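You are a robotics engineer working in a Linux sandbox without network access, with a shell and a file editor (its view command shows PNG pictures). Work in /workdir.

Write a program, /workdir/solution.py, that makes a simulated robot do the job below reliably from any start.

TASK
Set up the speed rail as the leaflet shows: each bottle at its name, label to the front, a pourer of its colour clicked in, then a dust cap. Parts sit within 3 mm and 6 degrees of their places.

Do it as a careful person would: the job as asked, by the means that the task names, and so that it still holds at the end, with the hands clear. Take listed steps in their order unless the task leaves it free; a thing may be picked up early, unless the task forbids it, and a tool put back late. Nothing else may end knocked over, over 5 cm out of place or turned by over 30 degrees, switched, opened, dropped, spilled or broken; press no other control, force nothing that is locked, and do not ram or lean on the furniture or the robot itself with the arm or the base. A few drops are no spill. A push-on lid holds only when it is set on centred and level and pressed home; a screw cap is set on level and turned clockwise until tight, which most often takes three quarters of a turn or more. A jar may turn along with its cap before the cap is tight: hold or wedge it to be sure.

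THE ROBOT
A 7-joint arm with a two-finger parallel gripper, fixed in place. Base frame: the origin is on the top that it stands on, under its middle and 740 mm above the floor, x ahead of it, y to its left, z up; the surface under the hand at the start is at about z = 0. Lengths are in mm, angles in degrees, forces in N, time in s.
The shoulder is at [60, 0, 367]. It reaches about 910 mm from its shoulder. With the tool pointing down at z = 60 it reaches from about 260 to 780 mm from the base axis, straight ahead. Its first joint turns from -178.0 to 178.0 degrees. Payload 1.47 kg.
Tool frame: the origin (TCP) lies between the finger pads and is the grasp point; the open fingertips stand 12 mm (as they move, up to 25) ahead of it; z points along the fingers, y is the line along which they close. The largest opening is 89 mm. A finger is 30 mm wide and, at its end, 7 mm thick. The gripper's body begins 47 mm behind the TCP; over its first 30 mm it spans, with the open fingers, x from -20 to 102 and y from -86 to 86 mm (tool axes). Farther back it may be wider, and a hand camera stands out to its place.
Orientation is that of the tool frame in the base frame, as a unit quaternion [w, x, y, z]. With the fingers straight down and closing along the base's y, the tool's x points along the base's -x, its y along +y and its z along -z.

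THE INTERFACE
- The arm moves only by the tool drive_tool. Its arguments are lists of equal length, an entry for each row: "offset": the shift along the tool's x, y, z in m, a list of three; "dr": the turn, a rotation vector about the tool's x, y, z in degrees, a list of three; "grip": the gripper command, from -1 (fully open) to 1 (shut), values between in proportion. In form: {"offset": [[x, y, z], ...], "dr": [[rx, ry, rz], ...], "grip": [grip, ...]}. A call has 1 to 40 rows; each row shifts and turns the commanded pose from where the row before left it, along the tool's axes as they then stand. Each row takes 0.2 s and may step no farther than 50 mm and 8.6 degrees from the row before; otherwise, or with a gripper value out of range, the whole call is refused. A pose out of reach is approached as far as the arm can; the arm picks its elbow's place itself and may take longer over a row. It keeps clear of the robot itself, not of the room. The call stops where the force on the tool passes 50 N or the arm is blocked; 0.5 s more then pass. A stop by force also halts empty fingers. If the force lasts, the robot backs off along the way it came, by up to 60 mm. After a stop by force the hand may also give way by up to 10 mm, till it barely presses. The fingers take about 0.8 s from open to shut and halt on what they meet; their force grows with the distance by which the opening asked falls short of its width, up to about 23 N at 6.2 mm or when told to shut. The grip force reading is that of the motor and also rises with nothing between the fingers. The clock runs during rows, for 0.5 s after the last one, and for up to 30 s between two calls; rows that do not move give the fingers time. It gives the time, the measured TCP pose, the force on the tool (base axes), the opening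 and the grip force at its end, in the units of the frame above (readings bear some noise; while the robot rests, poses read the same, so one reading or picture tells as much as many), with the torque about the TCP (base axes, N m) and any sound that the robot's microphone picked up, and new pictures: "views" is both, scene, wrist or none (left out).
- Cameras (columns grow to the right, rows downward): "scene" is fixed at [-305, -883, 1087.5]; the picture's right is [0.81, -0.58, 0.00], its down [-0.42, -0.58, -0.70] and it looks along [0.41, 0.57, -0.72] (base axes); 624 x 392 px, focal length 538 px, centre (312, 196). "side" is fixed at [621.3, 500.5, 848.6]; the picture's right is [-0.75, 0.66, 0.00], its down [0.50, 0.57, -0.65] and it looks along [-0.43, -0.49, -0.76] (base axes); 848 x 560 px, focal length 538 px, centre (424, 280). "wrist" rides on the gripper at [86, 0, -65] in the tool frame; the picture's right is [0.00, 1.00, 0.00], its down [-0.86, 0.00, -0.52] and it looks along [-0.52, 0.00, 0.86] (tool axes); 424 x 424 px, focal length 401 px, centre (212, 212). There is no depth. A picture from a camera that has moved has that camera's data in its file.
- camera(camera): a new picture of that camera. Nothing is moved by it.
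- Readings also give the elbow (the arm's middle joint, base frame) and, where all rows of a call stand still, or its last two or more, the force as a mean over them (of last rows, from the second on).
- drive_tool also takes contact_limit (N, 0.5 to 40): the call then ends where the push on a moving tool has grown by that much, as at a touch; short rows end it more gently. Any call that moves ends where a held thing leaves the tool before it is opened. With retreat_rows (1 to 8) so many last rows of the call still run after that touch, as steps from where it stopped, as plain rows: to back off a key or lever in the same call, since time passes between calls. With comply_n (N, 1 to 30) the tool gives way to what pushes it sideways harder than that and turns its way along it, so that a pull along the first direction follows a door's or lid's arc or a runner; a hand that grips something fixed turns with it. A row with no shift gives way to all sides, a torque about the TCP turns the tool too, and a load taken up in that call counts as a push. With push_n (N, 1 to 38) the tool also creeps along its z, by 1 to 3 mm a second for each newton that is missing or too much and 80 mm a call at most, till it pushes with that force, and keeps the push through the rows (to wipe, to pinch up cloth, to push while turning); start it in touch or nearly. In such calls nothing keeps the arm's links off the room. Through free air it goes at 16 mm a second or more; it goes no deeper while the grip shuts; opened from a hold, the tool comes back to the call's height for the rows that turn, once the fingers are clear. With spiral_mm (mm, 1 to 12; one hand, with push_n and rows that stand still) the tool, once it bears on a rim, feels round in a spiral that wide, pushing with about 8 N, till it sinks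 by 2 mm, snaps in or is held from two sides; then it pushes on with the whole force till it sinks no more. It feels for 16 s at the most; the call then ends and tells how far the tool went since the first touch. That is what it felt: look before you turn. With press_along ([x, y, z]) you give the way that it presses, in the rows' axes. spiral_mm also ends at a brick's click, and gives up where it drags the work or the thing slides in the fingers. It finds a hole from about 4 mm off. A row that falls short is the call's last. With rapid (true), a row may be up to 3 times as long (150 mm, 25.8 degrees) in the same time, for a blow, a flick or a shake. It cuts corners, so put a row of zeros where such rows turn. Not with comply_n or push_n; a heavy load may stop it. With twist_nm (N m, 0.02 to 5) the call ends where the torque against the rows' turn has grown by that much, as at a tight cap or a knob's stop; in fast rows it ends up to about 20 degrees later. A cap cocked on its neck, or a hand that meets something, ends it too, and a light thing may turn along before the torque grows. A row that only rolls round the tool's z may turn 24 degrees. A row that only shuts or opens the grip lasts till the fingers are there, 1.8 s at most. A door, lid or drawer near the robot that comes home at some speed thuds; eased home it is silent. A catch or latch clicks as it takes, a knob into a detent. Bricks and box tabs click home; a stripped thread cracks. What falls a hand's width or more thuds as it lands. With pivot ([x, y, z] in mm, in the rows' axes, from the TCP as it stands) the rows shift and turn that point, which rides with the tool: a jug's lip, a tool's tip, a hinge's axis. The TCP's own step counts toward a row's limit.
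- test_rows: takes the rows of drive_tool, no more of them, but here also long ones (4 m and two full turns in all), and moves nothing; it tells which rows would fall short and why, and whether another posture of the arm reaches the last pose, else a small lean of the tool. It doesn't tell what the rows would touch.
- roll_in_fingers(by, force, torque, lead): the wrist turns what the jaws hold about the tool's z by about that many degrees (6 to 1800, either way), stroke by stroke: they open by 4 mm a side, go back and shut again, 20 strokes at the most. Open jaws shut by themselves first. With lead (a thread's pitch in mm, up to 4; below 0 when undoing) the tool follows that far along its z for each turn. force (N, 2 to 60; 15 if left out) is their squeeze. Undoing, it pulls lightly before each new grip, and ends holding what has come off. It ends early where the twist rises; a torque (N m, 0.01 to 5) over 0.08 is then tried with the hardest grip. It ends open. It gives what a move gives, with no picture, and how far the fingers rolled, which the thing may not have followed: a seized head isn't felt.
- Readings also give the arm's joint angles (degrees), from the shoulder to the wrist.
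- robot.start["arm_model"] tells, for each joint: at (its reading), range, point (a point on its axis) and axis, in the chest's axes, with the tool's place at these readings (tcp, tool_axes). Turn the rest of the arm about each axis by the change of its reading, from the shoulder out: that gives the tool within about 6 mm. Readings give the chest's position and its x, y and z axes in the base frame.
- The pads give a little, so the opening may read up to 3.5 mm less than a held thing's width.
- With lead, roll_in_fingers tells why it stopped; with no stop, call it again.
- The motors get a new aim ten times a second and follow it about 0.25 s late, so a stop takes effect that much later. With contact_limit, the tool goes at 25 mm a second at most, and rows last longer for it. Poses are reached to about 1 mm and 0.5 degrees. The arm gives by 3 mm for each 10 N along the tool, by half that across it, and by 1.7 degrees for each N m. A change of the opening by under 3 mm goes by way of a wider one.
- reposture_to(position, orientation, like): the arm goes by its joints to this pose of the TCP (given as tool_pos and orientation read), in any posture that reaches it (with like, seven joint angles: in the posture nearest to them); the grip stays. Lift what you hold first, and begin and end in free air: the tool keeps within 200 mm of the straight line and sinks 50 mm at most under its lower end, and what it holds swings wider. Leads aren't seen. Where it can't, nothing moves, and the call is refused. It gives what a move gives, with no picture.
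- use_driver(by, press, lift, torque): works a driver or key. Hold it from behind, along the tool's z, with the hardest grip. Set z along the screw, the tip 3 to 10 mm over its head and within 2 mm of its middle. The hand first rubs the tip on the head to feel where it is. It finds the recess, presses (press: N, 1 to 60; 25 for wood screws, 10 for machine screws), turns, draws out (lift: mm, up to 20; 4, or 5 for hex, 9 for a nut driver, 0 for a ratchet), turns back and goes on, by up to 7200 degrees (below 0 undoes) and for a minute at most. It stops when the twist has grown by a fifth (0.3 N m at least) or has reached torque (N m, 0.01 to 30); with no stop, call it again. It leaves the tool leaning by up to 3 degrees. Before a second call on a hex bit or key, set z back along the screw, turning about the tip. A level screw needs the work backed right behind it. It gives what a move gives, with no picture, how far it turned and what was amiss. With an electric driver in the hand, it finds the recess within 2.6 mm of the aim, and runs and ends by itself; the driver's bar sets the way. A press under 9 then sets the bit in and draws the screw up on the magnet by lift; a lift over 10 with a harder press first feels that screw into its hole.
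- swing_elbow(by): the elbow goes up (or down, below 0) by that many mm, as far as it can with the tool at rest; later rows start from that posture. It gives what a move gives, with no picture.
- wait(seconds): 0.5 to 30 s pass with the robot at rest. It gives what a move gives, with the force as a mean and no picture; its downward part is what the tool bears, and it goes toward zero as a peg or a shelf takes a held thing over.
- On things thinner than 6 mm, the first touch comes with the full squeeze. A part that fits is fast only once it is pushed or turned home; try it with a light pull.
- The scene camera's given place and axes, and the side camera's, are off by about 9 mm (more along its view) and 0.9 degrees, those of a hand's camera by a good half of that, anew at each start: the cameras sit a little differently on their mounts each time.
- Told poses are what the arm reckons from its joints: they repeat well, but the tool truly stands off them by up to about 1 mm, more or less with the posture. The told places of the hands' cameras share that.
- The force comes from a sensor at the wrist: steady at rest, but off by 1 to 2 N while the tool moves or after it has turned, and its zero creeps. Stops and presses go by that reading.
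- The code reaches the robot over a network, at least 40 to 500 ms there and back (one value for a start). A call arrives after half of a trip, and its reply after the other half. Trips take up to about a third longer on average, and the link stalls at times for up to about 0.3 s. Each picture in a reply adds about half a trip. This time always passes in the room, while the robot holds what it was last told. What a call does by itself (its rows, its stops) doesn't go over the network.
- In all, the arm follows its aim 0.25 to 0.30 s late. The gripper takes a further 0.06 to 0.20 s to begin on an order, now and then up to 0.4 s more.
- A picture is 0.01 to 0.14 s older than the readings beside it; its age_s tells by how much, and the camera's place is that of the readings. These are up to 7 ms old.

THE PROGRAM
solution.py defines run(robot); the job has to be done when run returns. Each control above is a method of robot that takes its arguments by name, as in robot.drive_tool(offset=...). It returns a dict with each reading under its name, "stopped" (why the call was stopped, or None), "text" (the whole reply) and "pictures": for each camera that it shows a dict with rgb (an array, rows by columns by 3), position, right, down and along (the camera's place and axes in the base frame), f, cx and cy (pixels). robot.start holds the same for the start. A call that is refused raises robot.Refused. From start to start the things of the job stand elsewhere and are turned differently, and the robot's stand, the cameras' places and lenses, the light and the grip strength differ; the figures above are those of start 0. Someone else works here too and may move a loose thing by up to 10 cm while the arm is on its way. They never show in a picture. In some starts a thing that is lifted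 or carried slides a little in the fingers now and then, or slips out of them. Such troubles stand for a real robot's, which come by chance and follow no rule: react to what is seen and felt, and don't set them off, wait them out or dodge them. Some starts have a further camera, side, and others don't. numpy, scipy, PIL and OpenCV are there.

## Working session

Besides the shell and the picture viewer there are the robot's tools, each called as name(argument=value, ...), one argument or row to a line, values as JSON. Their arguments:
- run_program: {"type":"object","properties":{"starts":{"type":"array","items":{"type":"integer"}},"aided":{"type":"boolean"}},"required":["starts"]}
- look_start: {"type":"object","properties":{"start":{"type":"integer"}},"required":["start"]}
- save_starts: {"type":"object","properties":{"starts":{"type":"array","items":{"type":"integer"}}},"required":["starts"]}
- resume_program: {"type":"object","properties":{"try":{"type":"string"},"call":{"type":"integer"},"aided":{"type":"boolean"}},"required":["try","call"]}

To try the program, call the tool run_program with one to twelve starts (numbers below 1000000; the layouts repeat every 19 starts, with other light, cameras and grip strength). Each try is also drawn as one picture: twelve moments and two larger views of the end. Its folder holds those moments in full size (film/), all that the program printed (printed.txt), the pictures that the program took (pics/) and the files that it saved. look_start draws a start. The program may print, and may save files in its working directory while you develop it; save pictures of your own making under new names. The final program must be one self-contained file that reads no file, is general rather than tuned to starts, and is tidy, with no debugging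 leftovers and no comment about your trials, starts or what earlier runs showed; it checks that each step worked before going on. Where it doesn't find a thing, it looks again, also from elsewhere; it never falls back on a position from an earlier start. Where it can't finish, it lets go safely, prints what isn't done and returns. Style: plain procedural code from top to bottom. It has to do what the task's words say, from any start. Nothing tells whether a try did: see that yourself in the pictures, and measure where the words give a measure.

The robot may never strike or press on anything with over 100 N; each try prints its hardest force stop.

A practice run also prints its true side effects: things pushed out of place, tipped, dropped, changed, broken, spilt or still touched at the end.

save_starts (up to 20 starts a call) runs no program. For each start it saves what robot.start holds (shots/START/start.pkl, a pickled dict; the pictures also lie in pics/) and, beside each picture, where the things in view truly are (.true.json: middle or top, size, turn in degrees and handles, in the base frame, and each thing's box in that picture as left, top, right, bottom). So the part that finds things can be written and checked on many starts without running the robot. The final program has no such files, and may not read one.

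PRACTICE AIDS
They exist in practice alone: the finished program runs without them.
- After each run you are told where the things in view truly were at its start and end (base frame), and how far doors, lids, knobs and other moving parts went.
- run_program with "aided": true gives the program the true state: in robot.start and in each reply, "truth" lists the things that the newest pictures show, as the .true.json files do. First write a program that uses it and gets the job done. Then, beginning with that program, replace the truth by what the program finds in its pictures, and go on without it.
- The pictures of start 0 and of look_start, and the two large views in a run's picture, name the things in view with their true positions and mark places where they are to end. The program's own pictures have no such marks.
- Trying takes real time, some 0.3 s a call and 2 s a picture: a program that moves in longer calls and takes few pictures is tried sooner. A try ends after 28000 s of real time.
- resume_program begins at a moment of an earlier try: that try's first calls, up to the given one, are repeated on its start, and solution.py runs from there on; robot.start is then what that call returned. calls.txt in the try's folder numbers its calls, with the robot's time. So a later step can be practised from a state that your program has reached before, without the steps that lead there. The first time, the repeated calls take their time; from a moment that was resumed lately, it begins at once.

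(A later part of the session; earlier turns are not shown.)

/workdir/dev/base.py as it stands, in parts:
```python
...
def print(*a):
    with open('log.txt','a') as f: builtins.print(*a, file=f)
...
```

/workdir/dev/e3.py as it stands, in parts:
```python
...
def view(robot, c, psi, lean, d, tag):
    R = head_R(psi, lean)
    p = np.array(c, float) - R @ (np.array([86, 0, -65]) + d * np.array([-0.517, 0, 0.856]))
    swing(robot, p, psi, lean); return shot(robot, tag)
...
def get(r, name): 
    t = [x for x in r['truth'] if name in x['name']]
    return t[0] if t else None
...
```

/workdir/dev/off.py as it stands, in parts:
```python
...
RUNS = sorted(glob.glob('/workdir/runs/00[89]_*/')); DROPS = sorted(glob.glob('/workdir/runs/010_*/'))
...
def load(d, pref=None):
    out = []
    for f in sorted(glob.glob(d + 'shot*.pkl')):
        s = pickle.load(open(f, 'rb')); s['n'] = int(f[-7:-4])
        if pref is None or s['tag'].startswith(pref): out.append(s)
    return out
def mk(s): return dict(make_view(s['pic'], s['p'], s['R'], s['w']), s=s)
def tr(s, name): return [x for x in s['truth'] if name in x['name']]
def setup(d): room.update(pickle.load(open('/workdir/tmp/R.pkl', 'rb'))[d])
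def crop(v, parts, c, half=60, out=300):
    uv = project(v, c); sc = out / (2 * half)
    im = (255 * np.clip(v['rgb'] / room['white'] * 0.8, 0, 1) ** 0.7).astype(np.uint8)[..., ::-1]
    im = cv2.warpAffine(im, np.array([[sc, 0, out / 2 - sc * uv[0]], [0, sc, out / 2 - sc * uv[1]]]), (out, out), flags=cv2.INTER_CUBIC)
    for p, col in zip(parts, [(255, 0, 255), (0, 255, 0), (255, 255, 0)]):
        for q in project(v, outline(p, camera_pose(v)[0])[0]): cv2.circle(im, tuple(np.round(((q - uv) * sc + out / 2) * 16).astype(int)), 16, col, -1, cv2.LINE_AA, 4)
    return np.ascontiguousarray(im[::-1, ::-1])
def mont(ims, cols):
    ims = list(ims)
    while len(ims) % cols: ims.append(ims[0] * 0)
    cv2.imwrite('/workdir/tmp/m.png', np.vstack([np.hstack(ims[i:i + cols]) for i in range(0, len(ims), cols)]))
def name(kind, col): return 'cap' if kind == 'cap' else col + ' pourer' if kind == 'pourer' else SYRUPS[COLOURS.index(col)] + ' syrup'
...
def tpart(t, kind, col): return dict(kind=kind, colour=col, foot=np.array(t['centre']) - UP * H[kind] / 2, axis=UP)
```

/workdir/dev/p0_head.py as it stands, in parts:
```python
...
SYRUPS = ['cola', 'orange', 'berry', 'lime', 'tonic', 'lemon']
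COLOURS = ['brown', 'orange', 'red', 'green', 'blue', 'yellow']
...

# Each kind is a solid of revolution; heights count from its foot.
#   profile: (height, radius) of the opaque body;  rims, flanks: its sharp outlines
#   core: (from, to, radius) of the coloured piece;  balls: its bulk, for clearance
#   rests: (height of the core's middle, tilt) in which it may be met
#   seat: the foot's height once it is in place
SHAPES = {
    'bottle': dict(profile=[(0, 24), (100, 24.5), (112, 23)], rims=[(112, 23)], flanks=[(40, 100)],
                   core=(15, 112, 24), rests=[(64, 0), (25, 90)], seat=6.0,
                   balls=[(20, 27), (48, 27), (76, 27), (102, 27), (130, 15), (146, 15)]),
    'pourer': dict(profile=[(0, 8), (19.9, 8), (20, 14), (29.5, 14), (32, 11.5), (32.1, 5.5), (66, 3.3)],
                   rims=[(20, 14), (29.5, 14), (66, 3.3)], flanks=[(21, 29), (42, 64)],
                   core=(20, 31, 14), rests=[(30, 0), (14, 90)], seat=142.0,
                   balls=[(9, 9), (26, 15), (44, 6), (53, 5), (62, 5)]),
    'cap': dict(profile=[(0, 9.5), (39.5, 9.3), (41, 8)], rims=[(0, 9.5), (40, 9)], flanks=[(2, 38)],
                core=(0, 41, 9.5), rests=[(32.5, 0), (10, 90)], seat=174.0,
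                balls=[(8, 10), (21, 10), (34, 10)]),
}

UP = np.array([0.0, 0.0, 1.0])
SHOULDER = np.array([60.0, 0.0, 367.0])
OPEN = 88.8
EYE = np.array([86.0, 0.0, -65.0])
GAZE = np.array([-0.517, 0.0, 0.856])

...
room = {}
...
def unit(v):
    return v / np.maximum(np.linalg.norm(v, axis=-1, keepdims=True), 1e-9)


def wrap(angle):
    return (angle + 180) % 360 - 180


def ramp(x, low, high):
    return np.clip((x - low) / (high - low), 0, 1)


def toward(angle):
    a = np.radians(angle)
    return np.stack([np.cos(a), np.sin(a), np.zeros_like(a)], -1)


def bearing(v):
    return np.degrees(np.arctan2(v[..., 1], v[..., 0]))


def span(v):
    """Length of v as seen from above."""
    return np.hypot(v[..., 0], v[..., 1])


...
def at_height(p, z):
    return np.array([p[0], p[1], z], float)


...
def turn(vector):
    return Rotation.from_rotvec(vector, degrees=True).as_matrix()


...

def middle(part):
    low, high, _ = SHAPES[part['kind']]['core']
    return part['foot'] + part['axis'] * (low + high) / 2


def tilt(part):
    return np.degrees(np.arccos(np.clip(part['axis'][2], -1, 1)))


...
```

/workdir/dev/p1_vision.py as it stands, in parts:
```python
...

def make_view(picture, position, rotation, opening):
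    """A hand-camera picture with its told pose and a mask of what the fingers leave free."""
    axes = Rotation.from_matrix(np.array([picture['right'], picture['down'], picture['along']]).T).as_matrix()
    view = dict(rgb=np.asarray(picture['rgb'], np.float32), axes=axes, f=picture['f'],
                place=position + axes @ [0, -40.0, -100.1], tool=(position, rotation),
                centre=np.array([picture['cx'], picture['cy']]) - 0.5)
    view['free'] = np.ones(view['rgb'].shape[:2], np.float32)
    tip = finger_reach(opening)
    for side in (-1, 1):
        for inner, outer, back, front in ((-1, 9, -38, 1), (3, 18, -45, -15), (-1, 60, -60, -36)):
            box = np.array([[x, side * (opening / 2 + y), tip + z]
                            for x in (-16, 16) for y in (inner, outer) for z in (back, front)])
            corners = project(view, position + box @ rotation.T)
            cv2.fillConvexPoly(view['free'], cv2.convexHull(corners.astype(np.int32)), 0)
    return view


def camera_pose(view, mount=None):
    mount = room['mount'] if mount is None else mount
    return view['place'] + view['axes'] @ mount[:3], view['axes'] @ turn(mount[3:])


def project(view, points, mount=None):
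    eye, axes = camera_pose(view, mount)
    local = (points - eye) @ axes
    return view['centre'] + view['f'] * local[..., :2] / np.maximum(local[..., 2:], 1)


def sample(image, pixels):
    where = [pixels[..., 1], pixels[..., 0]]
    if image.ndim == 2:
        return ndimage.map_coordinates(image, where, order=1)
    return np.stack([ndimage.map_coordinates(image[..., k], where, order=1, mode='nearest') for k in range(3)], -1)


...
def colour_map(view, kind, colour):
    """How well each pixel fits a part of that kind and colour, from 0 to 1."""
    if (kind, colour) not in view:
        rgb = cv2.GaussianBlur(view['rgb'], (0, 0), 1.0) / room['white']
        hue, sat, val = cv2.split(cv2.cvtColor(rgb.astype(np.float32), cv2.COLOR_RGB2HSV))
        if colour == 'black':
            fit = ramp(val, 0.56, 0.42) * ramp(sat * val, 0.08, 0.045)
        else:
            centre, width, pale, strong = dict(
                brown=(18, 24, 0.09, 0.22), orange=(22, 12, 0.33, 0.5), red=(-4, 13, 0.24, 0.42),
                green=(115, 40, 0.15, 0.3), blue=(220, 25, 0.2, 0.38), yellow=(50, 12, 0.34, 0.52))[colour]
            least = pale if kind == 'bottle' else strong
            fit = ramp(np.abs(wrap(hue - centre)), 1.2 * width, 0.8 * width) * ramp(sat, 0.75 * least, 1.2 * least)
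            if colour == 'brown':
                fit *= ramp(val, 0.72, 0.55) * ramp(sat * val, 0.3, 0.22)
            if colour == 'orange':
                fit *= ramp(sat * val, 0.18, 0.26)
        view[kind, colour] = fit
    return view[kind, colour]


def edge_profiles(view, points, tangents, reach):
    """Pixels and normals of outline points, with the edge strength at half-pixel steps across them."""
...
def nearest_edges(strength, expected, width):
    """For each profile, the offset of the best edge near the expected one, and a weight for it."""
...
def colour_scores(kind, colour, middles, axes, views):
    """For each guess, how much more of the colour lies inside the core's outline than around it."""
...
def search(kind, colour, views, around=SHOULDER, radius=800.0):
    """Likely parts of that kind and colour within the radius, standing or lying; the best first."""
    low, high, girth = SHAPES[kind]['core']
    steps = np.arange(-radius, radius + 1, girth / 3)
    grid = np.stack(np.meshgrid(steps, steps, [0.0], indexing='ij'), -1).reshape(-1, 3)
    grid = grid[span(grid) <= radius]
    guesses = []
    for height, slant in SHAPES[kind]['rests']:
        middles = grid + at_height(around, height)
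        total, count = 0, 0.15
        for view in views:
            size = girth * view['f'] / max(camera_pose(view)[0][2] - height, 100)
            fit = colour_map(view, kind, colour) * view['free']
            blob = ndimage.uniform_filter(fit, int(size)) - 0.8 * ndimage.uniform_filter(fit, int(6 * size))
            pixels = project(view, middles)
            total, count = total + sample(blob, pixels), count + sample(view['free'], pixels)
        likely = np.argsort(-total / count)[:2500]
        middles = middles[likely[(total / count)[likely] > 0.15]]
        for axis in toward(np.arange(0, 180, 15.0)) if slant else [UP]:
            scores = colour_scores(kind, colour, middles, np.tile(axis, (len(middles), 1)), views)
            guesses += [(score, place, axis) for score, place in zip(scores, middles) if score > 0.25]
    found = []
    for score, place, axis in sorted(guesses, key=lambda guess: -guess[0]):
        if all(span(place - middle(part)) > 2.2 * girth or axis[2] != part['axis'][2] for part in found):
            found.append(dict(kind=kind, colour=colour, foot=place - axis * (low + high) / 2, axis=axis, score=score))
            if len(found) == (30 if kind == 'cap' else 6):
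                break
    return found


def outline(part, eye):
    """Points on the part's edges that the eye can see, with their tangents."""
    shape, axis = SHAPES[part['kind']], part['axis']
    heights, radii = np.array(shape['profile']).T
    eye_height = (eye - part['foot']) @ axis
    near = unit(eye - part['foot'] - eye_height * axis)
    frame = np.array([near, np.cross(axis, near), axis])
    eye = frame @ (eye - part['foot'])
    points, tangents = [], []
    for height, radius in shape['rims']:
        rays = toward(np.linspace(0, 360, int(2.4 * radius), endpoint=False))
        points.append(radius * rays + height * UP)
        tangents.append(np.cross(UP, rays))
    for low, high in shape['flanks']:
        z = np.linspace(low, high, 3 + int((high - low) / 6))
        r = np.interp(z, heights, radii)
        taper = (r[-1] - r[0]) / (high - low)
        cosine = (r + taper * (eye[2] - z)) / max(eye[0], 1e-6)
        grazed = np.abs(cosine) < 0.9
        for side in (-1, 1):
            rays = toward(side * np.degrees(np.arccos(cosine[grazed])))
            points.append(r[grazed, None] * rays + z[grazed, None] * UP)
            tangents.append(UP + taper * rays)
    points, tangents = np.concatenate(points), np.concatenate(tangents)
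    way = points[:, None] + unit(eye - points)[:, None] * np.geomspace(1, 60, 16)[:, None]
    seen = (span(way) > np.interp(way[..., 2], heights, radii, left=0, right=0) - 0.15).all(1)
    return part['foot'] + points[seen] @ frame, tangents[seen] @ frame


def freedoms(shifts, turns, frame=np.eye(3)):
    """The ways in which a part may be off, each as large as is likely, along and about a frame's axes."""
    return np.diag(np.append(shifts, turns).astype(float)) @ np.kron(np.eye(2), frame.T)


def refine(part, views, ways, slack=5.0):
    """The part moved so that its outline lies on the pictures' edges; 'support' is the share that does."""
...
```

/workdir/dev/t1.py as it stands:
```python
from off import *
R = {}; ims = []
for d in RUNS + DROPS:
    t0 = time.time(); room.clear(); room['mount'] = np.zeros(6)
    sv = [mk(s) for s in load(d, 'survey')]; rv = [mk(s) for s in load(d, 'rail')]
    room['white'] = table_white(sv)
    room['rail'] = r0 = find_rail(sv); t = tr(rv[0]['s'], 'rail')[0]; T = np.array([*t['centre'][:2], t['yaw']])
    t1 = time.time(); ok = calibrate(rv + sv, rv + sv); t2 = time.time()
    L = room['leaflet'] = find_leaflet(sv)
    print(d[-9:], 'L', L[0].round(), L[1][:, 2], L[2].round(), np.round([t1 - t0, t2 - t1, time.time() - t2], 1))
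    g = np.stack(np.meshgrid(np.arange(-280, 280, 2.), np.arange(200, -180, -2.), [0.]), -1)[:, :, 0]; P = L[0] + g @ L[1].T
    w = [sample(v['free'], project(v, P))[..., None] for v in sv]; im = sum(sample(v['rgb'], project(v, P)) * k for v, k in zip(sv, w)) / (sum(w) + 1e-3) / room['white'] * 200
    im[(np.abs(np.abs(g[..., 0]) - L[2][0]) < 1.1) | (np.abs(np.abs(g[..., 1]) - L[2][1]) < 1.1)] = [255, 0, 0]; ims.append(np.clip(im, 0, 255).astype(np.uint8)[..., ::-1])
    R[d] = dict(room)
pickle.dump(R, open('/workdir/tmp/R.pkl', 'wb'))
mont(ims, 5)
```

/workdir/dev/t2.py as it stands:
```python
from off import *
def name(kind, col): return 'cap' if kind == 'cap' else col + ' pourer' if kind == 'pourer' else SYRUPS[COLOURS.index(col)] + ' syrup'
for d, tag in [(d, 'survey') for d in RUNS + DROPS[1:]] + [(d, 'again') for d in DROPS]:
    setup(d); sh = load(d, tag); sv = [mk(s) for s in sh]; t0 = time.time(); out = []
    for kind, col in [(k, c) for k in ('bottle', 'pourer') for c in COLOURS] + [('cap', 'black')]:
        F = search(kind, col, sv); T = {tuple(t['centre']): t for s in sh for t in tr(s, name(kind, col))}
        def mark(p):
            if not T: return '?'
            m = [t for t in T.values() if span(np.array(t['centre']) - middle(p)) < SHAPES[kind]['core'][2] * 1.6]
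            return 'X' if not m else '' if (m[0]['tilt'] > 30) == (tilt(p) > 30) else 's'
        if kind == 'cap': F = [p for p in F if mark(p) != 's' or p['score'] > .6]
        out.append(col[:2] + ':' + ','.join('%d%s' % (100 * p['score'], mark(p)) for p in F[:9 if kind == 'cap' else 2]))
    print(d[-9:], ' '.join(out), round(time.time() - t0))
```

View /workdir/tmp/m.png

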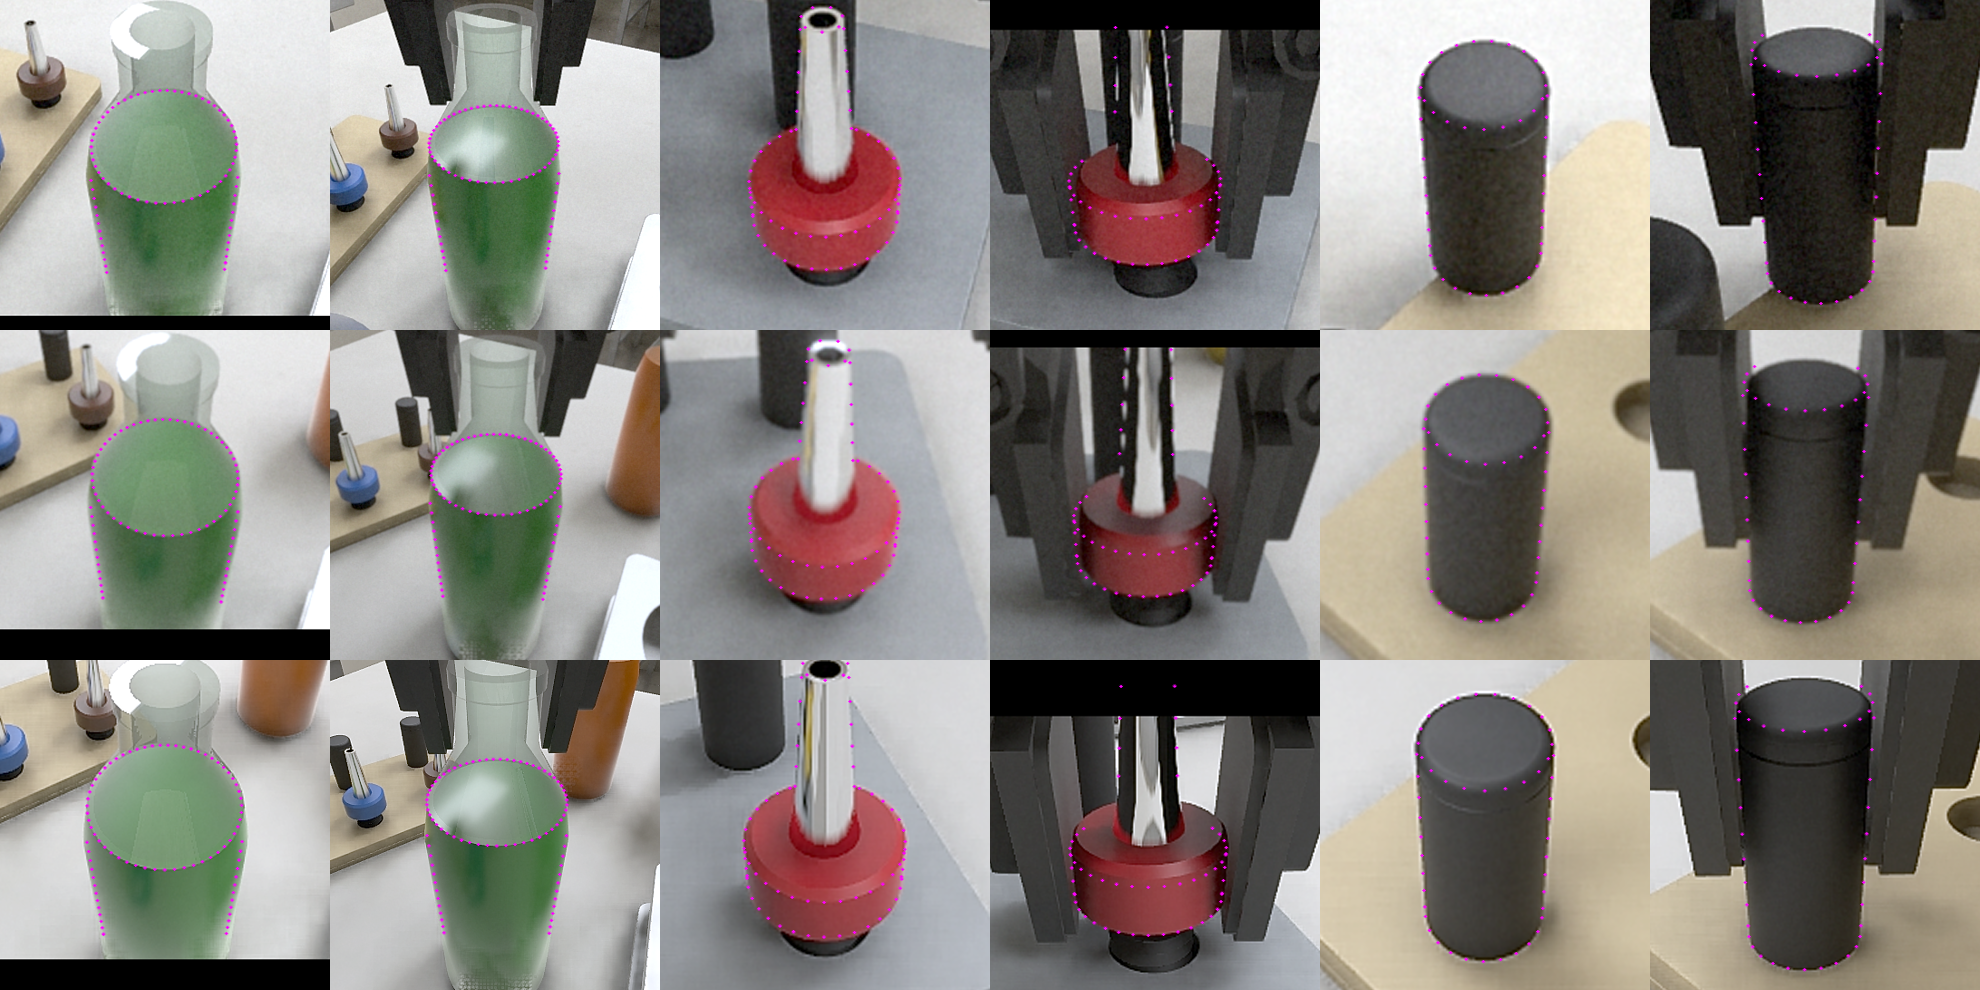

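```bash
cd /workdir/dev; cat > t4.py <<'E'
from off import *
# shape fit: rims (z,r) and flanks (z0,r0,z1,r1), per-instance shift with a prior about the truth
G = dict(bottle=dict(rims=[[112, 23.], [156, 13.2]], fl=[[55, 25.5, 98, 25.5], [133, 11.5, 147, 11.5]]),
         pourer=dict(rims=[[20, 13.6], [29.5, 13.6], [32, 11.3], [66, 3.3]], fl=[[21, 13.6, 28, 13.6], [42, 4.6, 62, 3.4]]),
         cap=dict(rims=[[0, 9.2], [40, 8.8]], fl=[[2, 9.2, 36, 9.3]]))
I = {k: [] for k in G}
for d in RUNS:
    setup(d); sh = load(d)
    for i, s in enumerate(sh):
        if not s['tag'].startswith('pre') or not sh[i + 1]['tag'].startswith('grasp'): continue
        w = s['tag'].split(); kind = w[-1] if w[-1] in G else 'bottle'; col = 'black' if kind == 'cap' else w[1] if kind == 'pourer' else COLOURS[SYRUPS.index(w[1])]
        T = [t for t in tr(s, name(kind, col)) if span(np.array(t['centre']) - s['p']) < 5]
        if T: I[kind].append((d, tpart(T[0], kind, col), [mk(sh[i - 1]), mk(s)]))
        T = [t for t in tr(sh[i + 1], name(kind, col)) if span(np.array(t['centre']) - s['p']) < 5]
        if T: I[kind].append((d, tpart(T[0], kind, col), [mk(sh[i + 1])]))
R = pickle.load(open('/workdir/tmp/R.pkl', 'rb'))
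for kind, g in G.items():
    n = 2 * len(g['rims']) + 2 * len(g['fl']); sh = np.zeros((len(I[kind]), 3))
    for it, w in enumerate((3, 2.5, 2, 1.5, 1.5, 1, 1, 1, 1)):
        A = np.eye(n + sh.size); b = np.zeros(len(A)); A[n:, n:] *= 40; b[n:] = -40 * sh.ravel()
        for j, (d, p, V) in enumerate(I[kind]):
            room.update(R[d]); f = p['foot'] + sh[j]
            for v in V:
                eye = camera_pose(v)[0]; e = eye - f
                for k, q in enumerate(g['rims'] + g['fl']):
                    if len(q) == 2:
                        th = np.arange(-60, 61, 10.) if q[0] < 22 else np.arange(100, 261, 10.) if kind == 'cap' else np.arange(-120, 121, 10.) if kind == 'pourer' and q[0] < 40 else np.arange(0, 360, 15.)
                        ray = toward(th + bearing(e)); X = f + q[1] * ray + q[0] * UP; Tn = np.cross(UP, ray); D = [UP + 0 * ray, ray]
                    else:
                        t = np.tile(np.linspace(0, 1, 6), 2)[:, None]; z = q[0] + t * (q[2] - q[0]); r = q[1] + t * (q[3] - q[1]); tp = (q[3] - q[1]) / (q[2] - q[0])
                        ray = toward(bearing(e) + np.repeat([-1, 1], 6) * np.degrees(np.arccos((r + tp * (e[2] - z)) / span(e)))[:, 0]); X = f + r * ray + z * UP; Tn = UP + tp * ray; D = [ray * (1 - t), ray * t]
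                    px, nn, st = edge_profiles(v, X, Tn, 7); o, wt = nearest_edges(st, 0, w); wt = wt / (1 + (2 * o / w) ** 2)
                    J = np.array([((project(v, X + .01 * dd) - px) * nn).sum(1) * 100 for dd in D + list(np.eye(3))]).T
                    ix = [2 * k, 2 * k + 1, n + 3 * j, n + 3 * j + 1, n + 3 * j + 2]; A[np.ix_(ix, ix)] += J.T * wt @ J; b[ix] += J.T * wt @ o
        x = np.linalg.solve(A, b); sh += x[n:].reshape(-1, 3)
        for k, q in enumerate(g['rims'] + g['fl']):
            for i, dx in zip((0, 1) if len(q) == 2 else (1, 3), x[2 * k:2 * k + 2]): q[i] += dx
    print(kind, len(sh), np.round(g['rims'], 2).tolist(), np.round(g['fl'], 2).tolist(), sh.std(0))
E
python t4.py
```

```text
bottle 124 [[112.02, 23.49], [156.01, 13.52]] [[55.0, 25.25, 98.0, 25.85], [133.0, 12.18, 147.0, 12.55]] [0.19 0.21 0.19]
pourer 66 [[19.64, 13.74], [30.34, 13.84], [32.2, 12.62], [65.93, 2.03]] [[21.0, 13.49, 28.0, 13.59], [42.0, 4.59, 62.0, 3.33]] [0.31 0.26 0.21]
cap 127 [[-0.16, 9.06], [39.84, 8.94]] [[2.0, 9.28, 36.0, 9.27]] [0.2  0.18 0.16]
```

```bash
cd /workdir/dev; python - <<'E'
s=open('p0_head.py').read()
a=s.index("# Each kind is a solid"); b=s.index("UP = np")
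s=s[:a]+'''# Each kind is a solid of revolution; heights count from its foot.
#   solid: (height, radius) along the opaque body    rims: (height, radius) of its sharp circles
#   flanks: (height, radius) at both ends of straight sides
#   core: (from, to, radius) of the coloured piece   balls: (height, radius) that make up its bulk
#   rests: heights of the core's middle when it stands and when it lies
#   seat: the foot's height once the part is in place
SHAPES = {
    'bottle': dict(solid=[(0, 25), (100, 25), (112, 23.5)], rims=[(112, 23.5), (156, 13.5)],
                   flanks=[(45, 25.3, 98, 25.8), (133, 12.3, 147, 12.3)], core=(15, 112, 24),
                   balls=[(18, 27), (46, 27), (74, 27), (102, 27), (130, 15), (146, 15)],
                   rests=(63.5, 25), seat=6.0),
    'pourer': dict(solid=[(0, 8), (19.7, 8), (19.8, 13.5), (30.3, 13.5), (32, 12), (32.1, 5.2), (66, 3)],
                   rims=[(19.8, 13.6), (30.3, 13.6), (66, 2.1)],
                   flanks=[(21, 13.55, 29, 13.55), (42, 4.6, 53, 3.9), (55, 3.8, 63, 3.3)], core=(20, 31, 13.5),
                   balls=[(8, 9), (26, 15), (43, 6), (53, 5), (62, 5)],
                   rests=(29.5, 13.5), seat=142.0),
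    'cap': dict(solid=[(0, 9.2), (39, 9.25), (41, 8)], rims=[(0, 9.15), (39.9, 8.95)],
                flanks=[(2, 9.27, 36, 9.27)], core=(0, 41, 9.25),
                balls=[(8, 10), (21, 10), (34, 10)],
                rests=(32.5, 10), seat=174.0),
}

'''+s[b:]
open('p0_head.py','w').write(s)
s=open('p1_vision.py').read()
s=s.replace("shape['profile']","shape['solid']")
s=s.replace('''    for low, high in shape['flanks']:
        z = np.linspace(low, high, 3 + int((high - low) / 6))
        r = np.interp(z, heights, radii)
''','''    for low, low_radius, high, high_radius in shape['flanks']:
        z, r = np.linspace([low, low_radius], [high, high_radius], 3 + int((high - low) / 6)).T
''')
s=s.replace("def make_view(picture, position, rotation, opening):","def make_view(picture, position, rotation, opening, distance):").replace("tool=(position, rotation),","tool=(position, rotation), scale=picture['f'] / distance,")
s=s.replace('''        if colour == 'black':
            fit = ramp(val, 0.56, 0.42) * ramp(sat * val, 0.08, 0.045)
''','''        size = int(3.6 * SHAPES[kind]['core'][2] * view['scale'])
        darker = ramp(val / (ndimage.grey_closing(val, size) + 0.01), 0.85, 0.68)
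        if colour == 'black':
            fit = darker * ramp(val, 0.6, 0.45) * ramp(sat * val, 0.08, 0.045)
''').replace("fit *= ramp(val, 0.72, 0.55) * ramp(sat * val, 0.3, 0.22)","fit *= (0.4 + 0.6 * darker) * ramp(val, 0.75, 0.58) * ramp(sat * val, 0.3, 0.22)")
s=s.replace("for height, slant in SHAPES[kind]['rests']:","for height, axes in zip(SHAPES[kind]['rests'], ([UP], toward(np.arange(0, 180, 15.0)))):").replace("for axis in toward(np.arange(0, 180, 15.0)) if slant else [UP]:","for axis in axes:")
s=s.replace("size = girth * view['f'] / max(camera_pose(view)[0][2] - height, 100)","size = girth * view['scale']")
s+='''def settle(part, views, slack=5.0):
    """Refine a part that stands or lies at rest."""
    if tilt(part) < 30:
        return refine(part, views, freedoms([6, 6, 1.5], [0, 0, 0]), slack)
    return refine(part, views, freedoms([6, 6, 1], [0, 1.5, 8], turn(UP * bearing(part['axis']))), slack)


def merit(part):
    return part['score'] * part['support']


def find(kind, colour, views, around=SHOULDER, radius=800.0):
    """The parts of that kind and colour which the views show within the radius; the surest first."""
    parts = []
    for guess in search(kind, colour, views, around, radius):
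        axes = [guess['axis']] if tilt(guess) < 30 else [
            unit(way * guess['axis'] + rise * UP) for way in (1, -1) for rise in ((0, 0.36) if kind == 'pourer' else (0,))]
        near = sorted(views, key=lambda view: np.linalg.norm(project(view, middle(guess)) - view['centre']))[:3]
        half = np.linalg.norm(middle(guess) - guess['foot'])
        parts += [settle(dict(guess, foot=middle(guess) - half * axis, axis=axis), near, 12 if kind == 'bottle' else 5)
                  for axis in axes]
    found = []
    for part in sorted(parts, key=merit, reverse=True):
        if merit(part) > 0.2 and all(span(middle(part) - middle(other)) > 18 for other in found):
            found.append(part)
    return found


'''
open('p1_vision.py','w').write(s)
s=open('off.py').read()
s=s.replace("s['w']), s=s)","s['w'], s.get('dist') or dict(survey=590, again=590, look=230, pre=170, fallen=400, close=290).get(s['tag'].split()[0], 300)), s=s)")
open('off.py','w').write(s)
s=open('t2.py').read()
s=s.replace("F = search(","F = find(").replace("100 * p['score']","100 * merit(p)").replace("        if kind == 'cap': F = [p for p in F if mark(p) != 's' or p['score'] > .6]\n","")
open('t2.py','w').write(s)
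E
python t1.py >/dev/null; python t2.py
```

```text
8_start0/ br:63,33X or:64 re:66 gr:65 bl:67 ye:62 br:61 or:83 re:84 gr:78? bl:76? ye:87? bl:76,72,63,60,58,54,46X,41X,36X 10
_start11/ br:66 or:51 re:66 gr:61 bl:66,24X ye:54 br:66 or:76 re:75 gr:80? bl:78? ye:74? bl:83,83,77,75,73,72,43X,34X,32X 9
8_start2/ br:49 or:49 re:58 gr:57 bl:51 ye:66 br:62 or:73 re:74 gr:81? bl:81? ye:71? bl:80,79,79,71,58,55,50X,40X,38X 10
8_start8/ br:47 or:50 re:53 gr:54 bl:56 ye:53 br:67 or:75 re:75 gr:85? bl:83? ye:75? bl:82,81,77,56,54,53,48X,36X,34X 9
_start12/ br:58 or:62 re:57 gr:60 bl:62 ye:50 br:48 or:80 re:82 gr:82? bl:78? ye:84? bl:87,81,76,62,51,49X,48,36X,35X 10
_start13/ br:43,29X or:53 re:53 gr:51 bl:56 ye:53 br:68 or:78 re:77 gr:76? bl:76? ye:70? bl:79,75,69,56,48,47,34X,29X,24X 9
_start14/ br:65,32X or:55 re:71 gr:67 bl:71 ye:60 br:55 or:82 re:79 gr:80? bl:78? ye:81? bl:82,76,76,70,70,69,52X,40X,38X 9
_start16/ br:56 or:46 re:52 gr:65 bl:52 ye:42 br:53,21X or:80,33X re:82 gr:82? bl:73? ye:78?,28? bl:86,77,68,48,44,44X,40,38X,33X 10
_start17/ br:61 or:55 re:64 gr:67 bl:71 ye:68 br:62 or:78 re:79 gr:80? bl:85? ye:79? bl:87,76,76,71,71,70,53X,38X,36X 9
9_start4/ br:64 or:52 re:63 gr:68 bl:64 ye:63 br:74 or:80 re:75 gr:83? bl:81? ye:80? bl:83,83,83,73,72,60,48X,38X,32X 10
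9_start6/ br:56,25X or:59 re:64 gr:62 bl:70 ye:57 br:75 or:77 re:82 gr:83? bl:83? ye:81? bl:82,81,79,70,69,69,45X,38X,36X 10
0_start3/ br:55 or:60 re:67 gr:55 bl:61 ye:55 br:66 or:76 re:76 gr:82? bl:83? ye:78? bl:87,78,78,73,67,64,51X,39X,38X 10
0_start7/ br:64,23X or:53 re:59 gr:61 bl:59 ye:56 br:62 or:79 re:79 gr:79? bl:77? ye:81? bl:83,83,75,61,60,59,46X,41X,37X 10
0_start9/ br:60 or:63 re:73 gr:66 bl:68 ye:54 br:65 or:84 re:80 gr:81? bl:81? ye:82? bl:84,81,79,71,71,60,53X,40X,39X 10
0_start0/ br:28X or:63 re:66 gr:67 bl:61 ye:60 br:83,36X or:76,22X re: gr:77? bl:75? ye:81? bl:83,79,75,73,67,62,49X,41X,40X 10
0_start3/ br:38 or:55,20X re:56 gr:54 bl:65 ye:60 br:61,36X or:82 re:86 gr:83?,37? bl:84? ye:76? bl:81,77,73,71,61,52X,42X,38X,36X 11
0_start7/ br:40X,32 or:54 re:61 gr:62 bl:62 ye:64 br:65,26X or:49 re:64 gr:75?,30? bl:80? ye:82? bl:80,80,77,75,56,52,50X,38X,38X 10
0_start9/ br:25X or:55 re:73 gr:61 bl:69 ye:56 br:28X,27X or:79 re:68 gr:82? bl:80? ye:83? bl:85,83,75,59,51X,38X,38X,38X,38X 10
```

```bash
cd /workdir/dev; cat > t5.py <<'E'
from off import *
ims = []
for d, tag in [(d, 'survey') for d in (RUNS[4], RUNS[7])] + [(d, 'again') for d in DROPS]:
    setup(d); sh = load(d, tag); sv = [mk(s) for s in sh]
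    for kind, col in [('cap', 'black')] if tag == 'survey' else [('bottle', 'brown'), ('bottle', 'green'), ('pourer', 'brown')]:
        F = find(kind, col, sv)
        for p in F[3:10] if kind == 'cap' else F[:1] if col == 'green' else F[:2]:
            v = min(sv, key=lambda view: np.linalg.norm(project(view, middle(p)) - view['centre']))
            im = crop(v, [p], middle(p), 80 if kind == 'bottle' else 40, 240); cv2.putText(im, '%s %d %d %s' % (kind[0], 100 * p['score'], 100 * p['support'], middle(p).astype(int)), (3, 14), 0, .5, (0, 255, 255)); ims.append(im)
mont(ims, 7)
E
python t5.py
```

```text
(no output)
```

View /workdir/tmp/m.png

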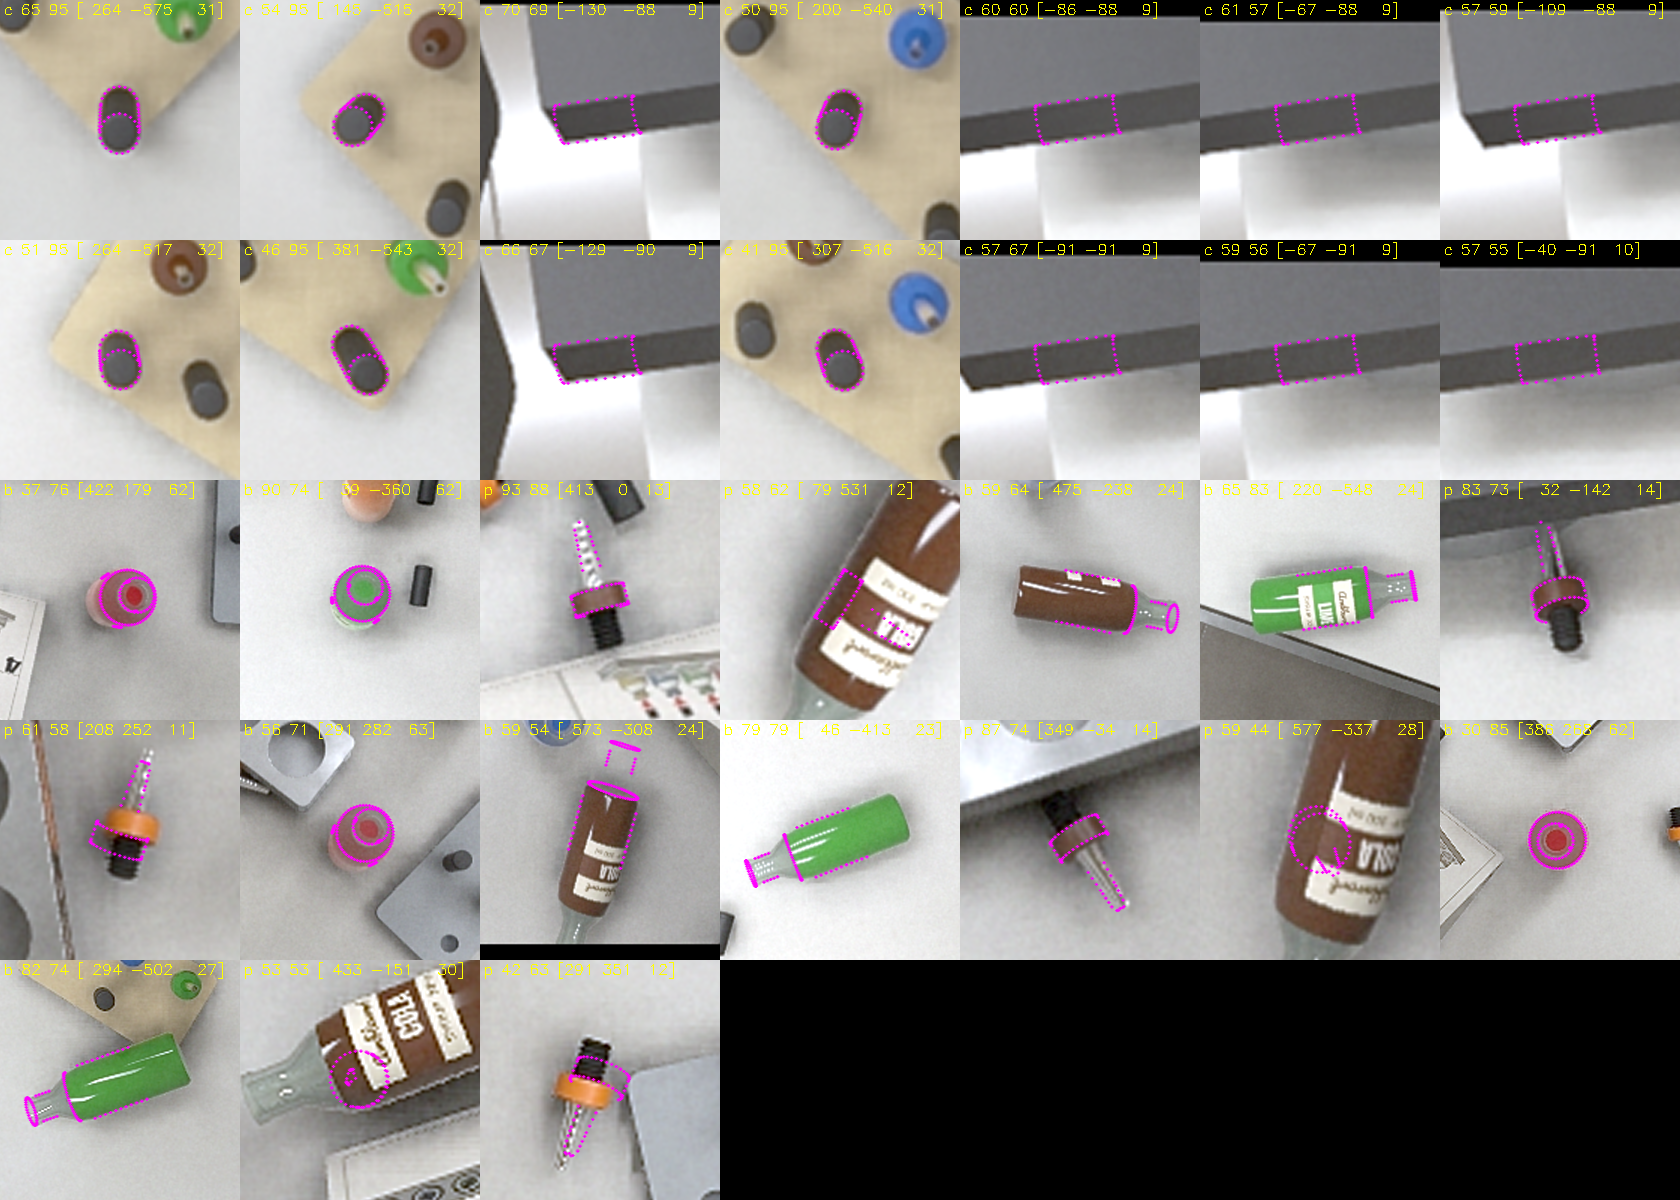

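```bash
cd /workdir/dev; python - <<'E'
s=open('p1_vision.py').read()
s=s.replace("ramp(sat * val, 0.08, 0.045)","ramp(sat * val, 0.11, 0.07)").replace("brown=(18, 24, 0.09, 0.22)","brown=(23, 18, 0.09, 0.22)").replace("ramp(sat * val, 0.3, 0.22)","ramp(sat * val, 0.42, 0.32)")
s=s.replace("        view[kind, colour] = fit\n","        view[kind, colour] = ndimage.grey_closing(fit, int(16 * view['scale'])) if kind == 'bottle' else fit\n")
s=s.replace("for height, radius in shape['rims']:","for height, radius in shape['rims'] + (shape['sole'] if tilt(part) > 30 else []):")
s=s.replace("    grid = grid[span(grid) <= radius]\n","    grid = grid[span(grid) <= radius] + at_height(around, 0)\n    grid = grid[box_distance(grid + 50 * UP, PLATE) > -15]\n").replace("grid + at_height(around, height)","grid + height * UP")
s=s.replace('''        if merit(part) > 0.2 and all(span(middle(part) - middle(other)) > 18 for other in found):
            found.append(part)
''','''        if merit(part) < SHAPES[kind]['least'] or any(span(middle(part) - middle(other)) < 18 for other in found):
            continue
        rivals = [colour_scores(kind, rival, middle(part)[None], part['axis'][None], views)[0]
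                  for rival in COLOURS if rival != colour]
        if kind == 'cap' or part['score'] > max(rivals):
            found.append(part)
''')
open('p1_vision.py','w').write(s)
s=open('p0_head.py').read()
s=s.replace("rests=(63.5, 25),","sole=[(1, 23.5)], least=0.25, rests=(63.5, 25),").replace("rests=(29.5, 13.5),","sole=[(0, 7.2)], least=0.33, rests=(29.5, 13.5),").replace("rests=(32.5, 10),","sole=[], least=0.4, rests=(32.5, 10),")
s=s.replace("OPEN = 88.8\n","PLATE = np.array([5.0, 43.5, 50.0]), np.eye(3), np.array([135.0, 173.5, 50.0])\nOPEN = 88.8\n")
s=s.replace("def middle(part):",'''def box_distance(points, box):
    centre, axes, half = box
    beyond = np.abs((points - centre) @ axes) - half
    return np.linalg.norm(np.maximum(beyond, 0), axis=-1) + np.minimum(beyond.max(-1), 0)


def middle(part):''')
open('p0_head.py','w').write(s)
E
python t2.py; cat > t6.py <<'E'
from off import *
ims = []
for d in (RUNS[0], RUNS[5], RUNS[4], RUNS[8]):
    setup(d)
    for s in load(d, 'label')[:4] + load(d, 'check')[-4:]:
        nm = s['tag'].split()[1]; col = COLOURS[SYRUPS.index(nm)]; t = tr(s, nm + ' syrup')[0]; v = mk(s)
        p = refine(tpart(t, 'bottle', col), [v], freedoms([3, 3, .1], [0, 0, 0]))
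        th = np.arange(-110, 110, .5); z = np.arange(115, 0, -.5)
        X = p['foot'] + 26.1 * toward(th + t['yaw'] - 90) + z[:, None, None] * UP
        im = sample(v['rgb'], project(v, X)) / room['white'] * 200; im[:, np.abs(wrap(th + t['yaw'] - 90 - bearing(camera_pose(v)[0] - p['foot']))) > 82] = 0
        im[::20, ::20] = [0, 255, 255]; im[:8, 220] = 255
        ims.append(np.clip(im, 0, 255).astype(np.uint8)[..., ::-1])
mont(ims[:24], 4)
E
python t6.py
```

```text
8_start0/ br:67 or:65 re:68 gr:69 bl:68 ye:62 br:70 or:83 re:84 gr:78? bl:76? ye:87? bl:77,76,74,72,62,57,46X 11
_start11/ br:70 or:52 re:67 gr:61 bl:68,27X ye:55 br:67 or:76 re:75 gr:80? bl:78? ye:74? bl:85,84,83,83,82,77,43X 9
8_start2/ br:56 or:50 re:63 gr:58 bl:53 ye:70 br:62 or:73 re:74 gr:81? bl:81? ye:71? bl:80,79,79,78,76,71,50X 10
8_start8/ br:52 or:52 re:58 gr:56 bl:56 ye:56 br:68 or:75 re:75 gr:85? bl:83? ye:75? bl:81,81,77,72,70,69,48X 10
_start12/ br:61 or:64 re:57 gr:63 bl:63 ye:55 br:60 or:80 re:82 gr:82? bl:78? ye:84? bl:87,81,76,73,67,66,49X 11
_start13/ br:47 or:56 re:57 gr:51 bl:58 ye:56 br:71 or:78 re:77 gr:76? bl:76? ye:70? bl:79,75,70,69,65,63 10
_start14/ br:70 or:57 re:74 gr:69 bl:76 ye:62 br:56 or:82 re:79 gr:80? bl:78? ye:81? bl:85,84,83,82,76,76,52X 10
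_start16/ br:57 or:46 re:54 gr:69 bl:54 ye:58 br:67 or:80 re:82 gr:82? bl:73? ye:78? bl:86,77,68,62,61,60,44X 11
_start17/ br:65 or:57 re:68 gr:70 bl:73 ye:71 br:63 or:78 re:79 gr:80? bl:85? ye:79? bl:87,86,84,84,76,76,53X 10
9_start4/ br:68 or:53 re:71 gr:71 bl:67 ye:67 br:74 or:80 re:75 gr:83? bl:81? ye:80? bl:83,83,83,81,80,75,48X 10
9_start6/ br:61 or:60 re:69 gr:62 bl:73 ye:60 br:75 or:77 re:82 gr:83? bl:83? ye:81? bl:85,82,82,81,81,80,45X 10
0_start3/ br:61 or:62 re:70 gr:57 bl:62 ye:58 br:67 or:76 re:76 gr:82? bl:83? ye:78? bl:87,83,82,80,78,78,51X 10
0_start7/ br:64 or:55 re:60 gr:65 bl:61 ye:60 br:64 or:79 re:79 gr:79? bl:77? ye:81? bl:83,83,78,77,75,75,46X,40X 10
0_start9/ br:63 or:65 re:77 gr:67 bl:71 ye:59 br:69 or:84 re:80 gr:81? bl:81? ye:82? bl:84,82,82,81,79,78,53X 11
0_start0/ br:30 or:64 re:67 gr:68 bl:62 ye:60 br:85 or:77 re: gr:77? bl:75? ye:81? bl:83,79,78,75,73,67,49X 11
0_start3/ br:66 or:56 re:59 gr:63 bl:66 ye:63 br:60,33X or:82 re:82 gr:83?,35? bl:84? ye:76? bl:81,77,77,75,71,52X 11
0_start7/ br:39 or:55 re:63 gr:62 bl:64 ye:67 br:65 or:54 re:64 gr:77? bl:80? ye:82? bl:80,80,77,75,72,52,50X 11
0_start9/ br: or:55 re:78 gr:61 bl:71 ye:61 br:33X or:80 re:69 gr:82? bl:80? ye:83? bl:85,84,78,75,51X,42X 11
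```

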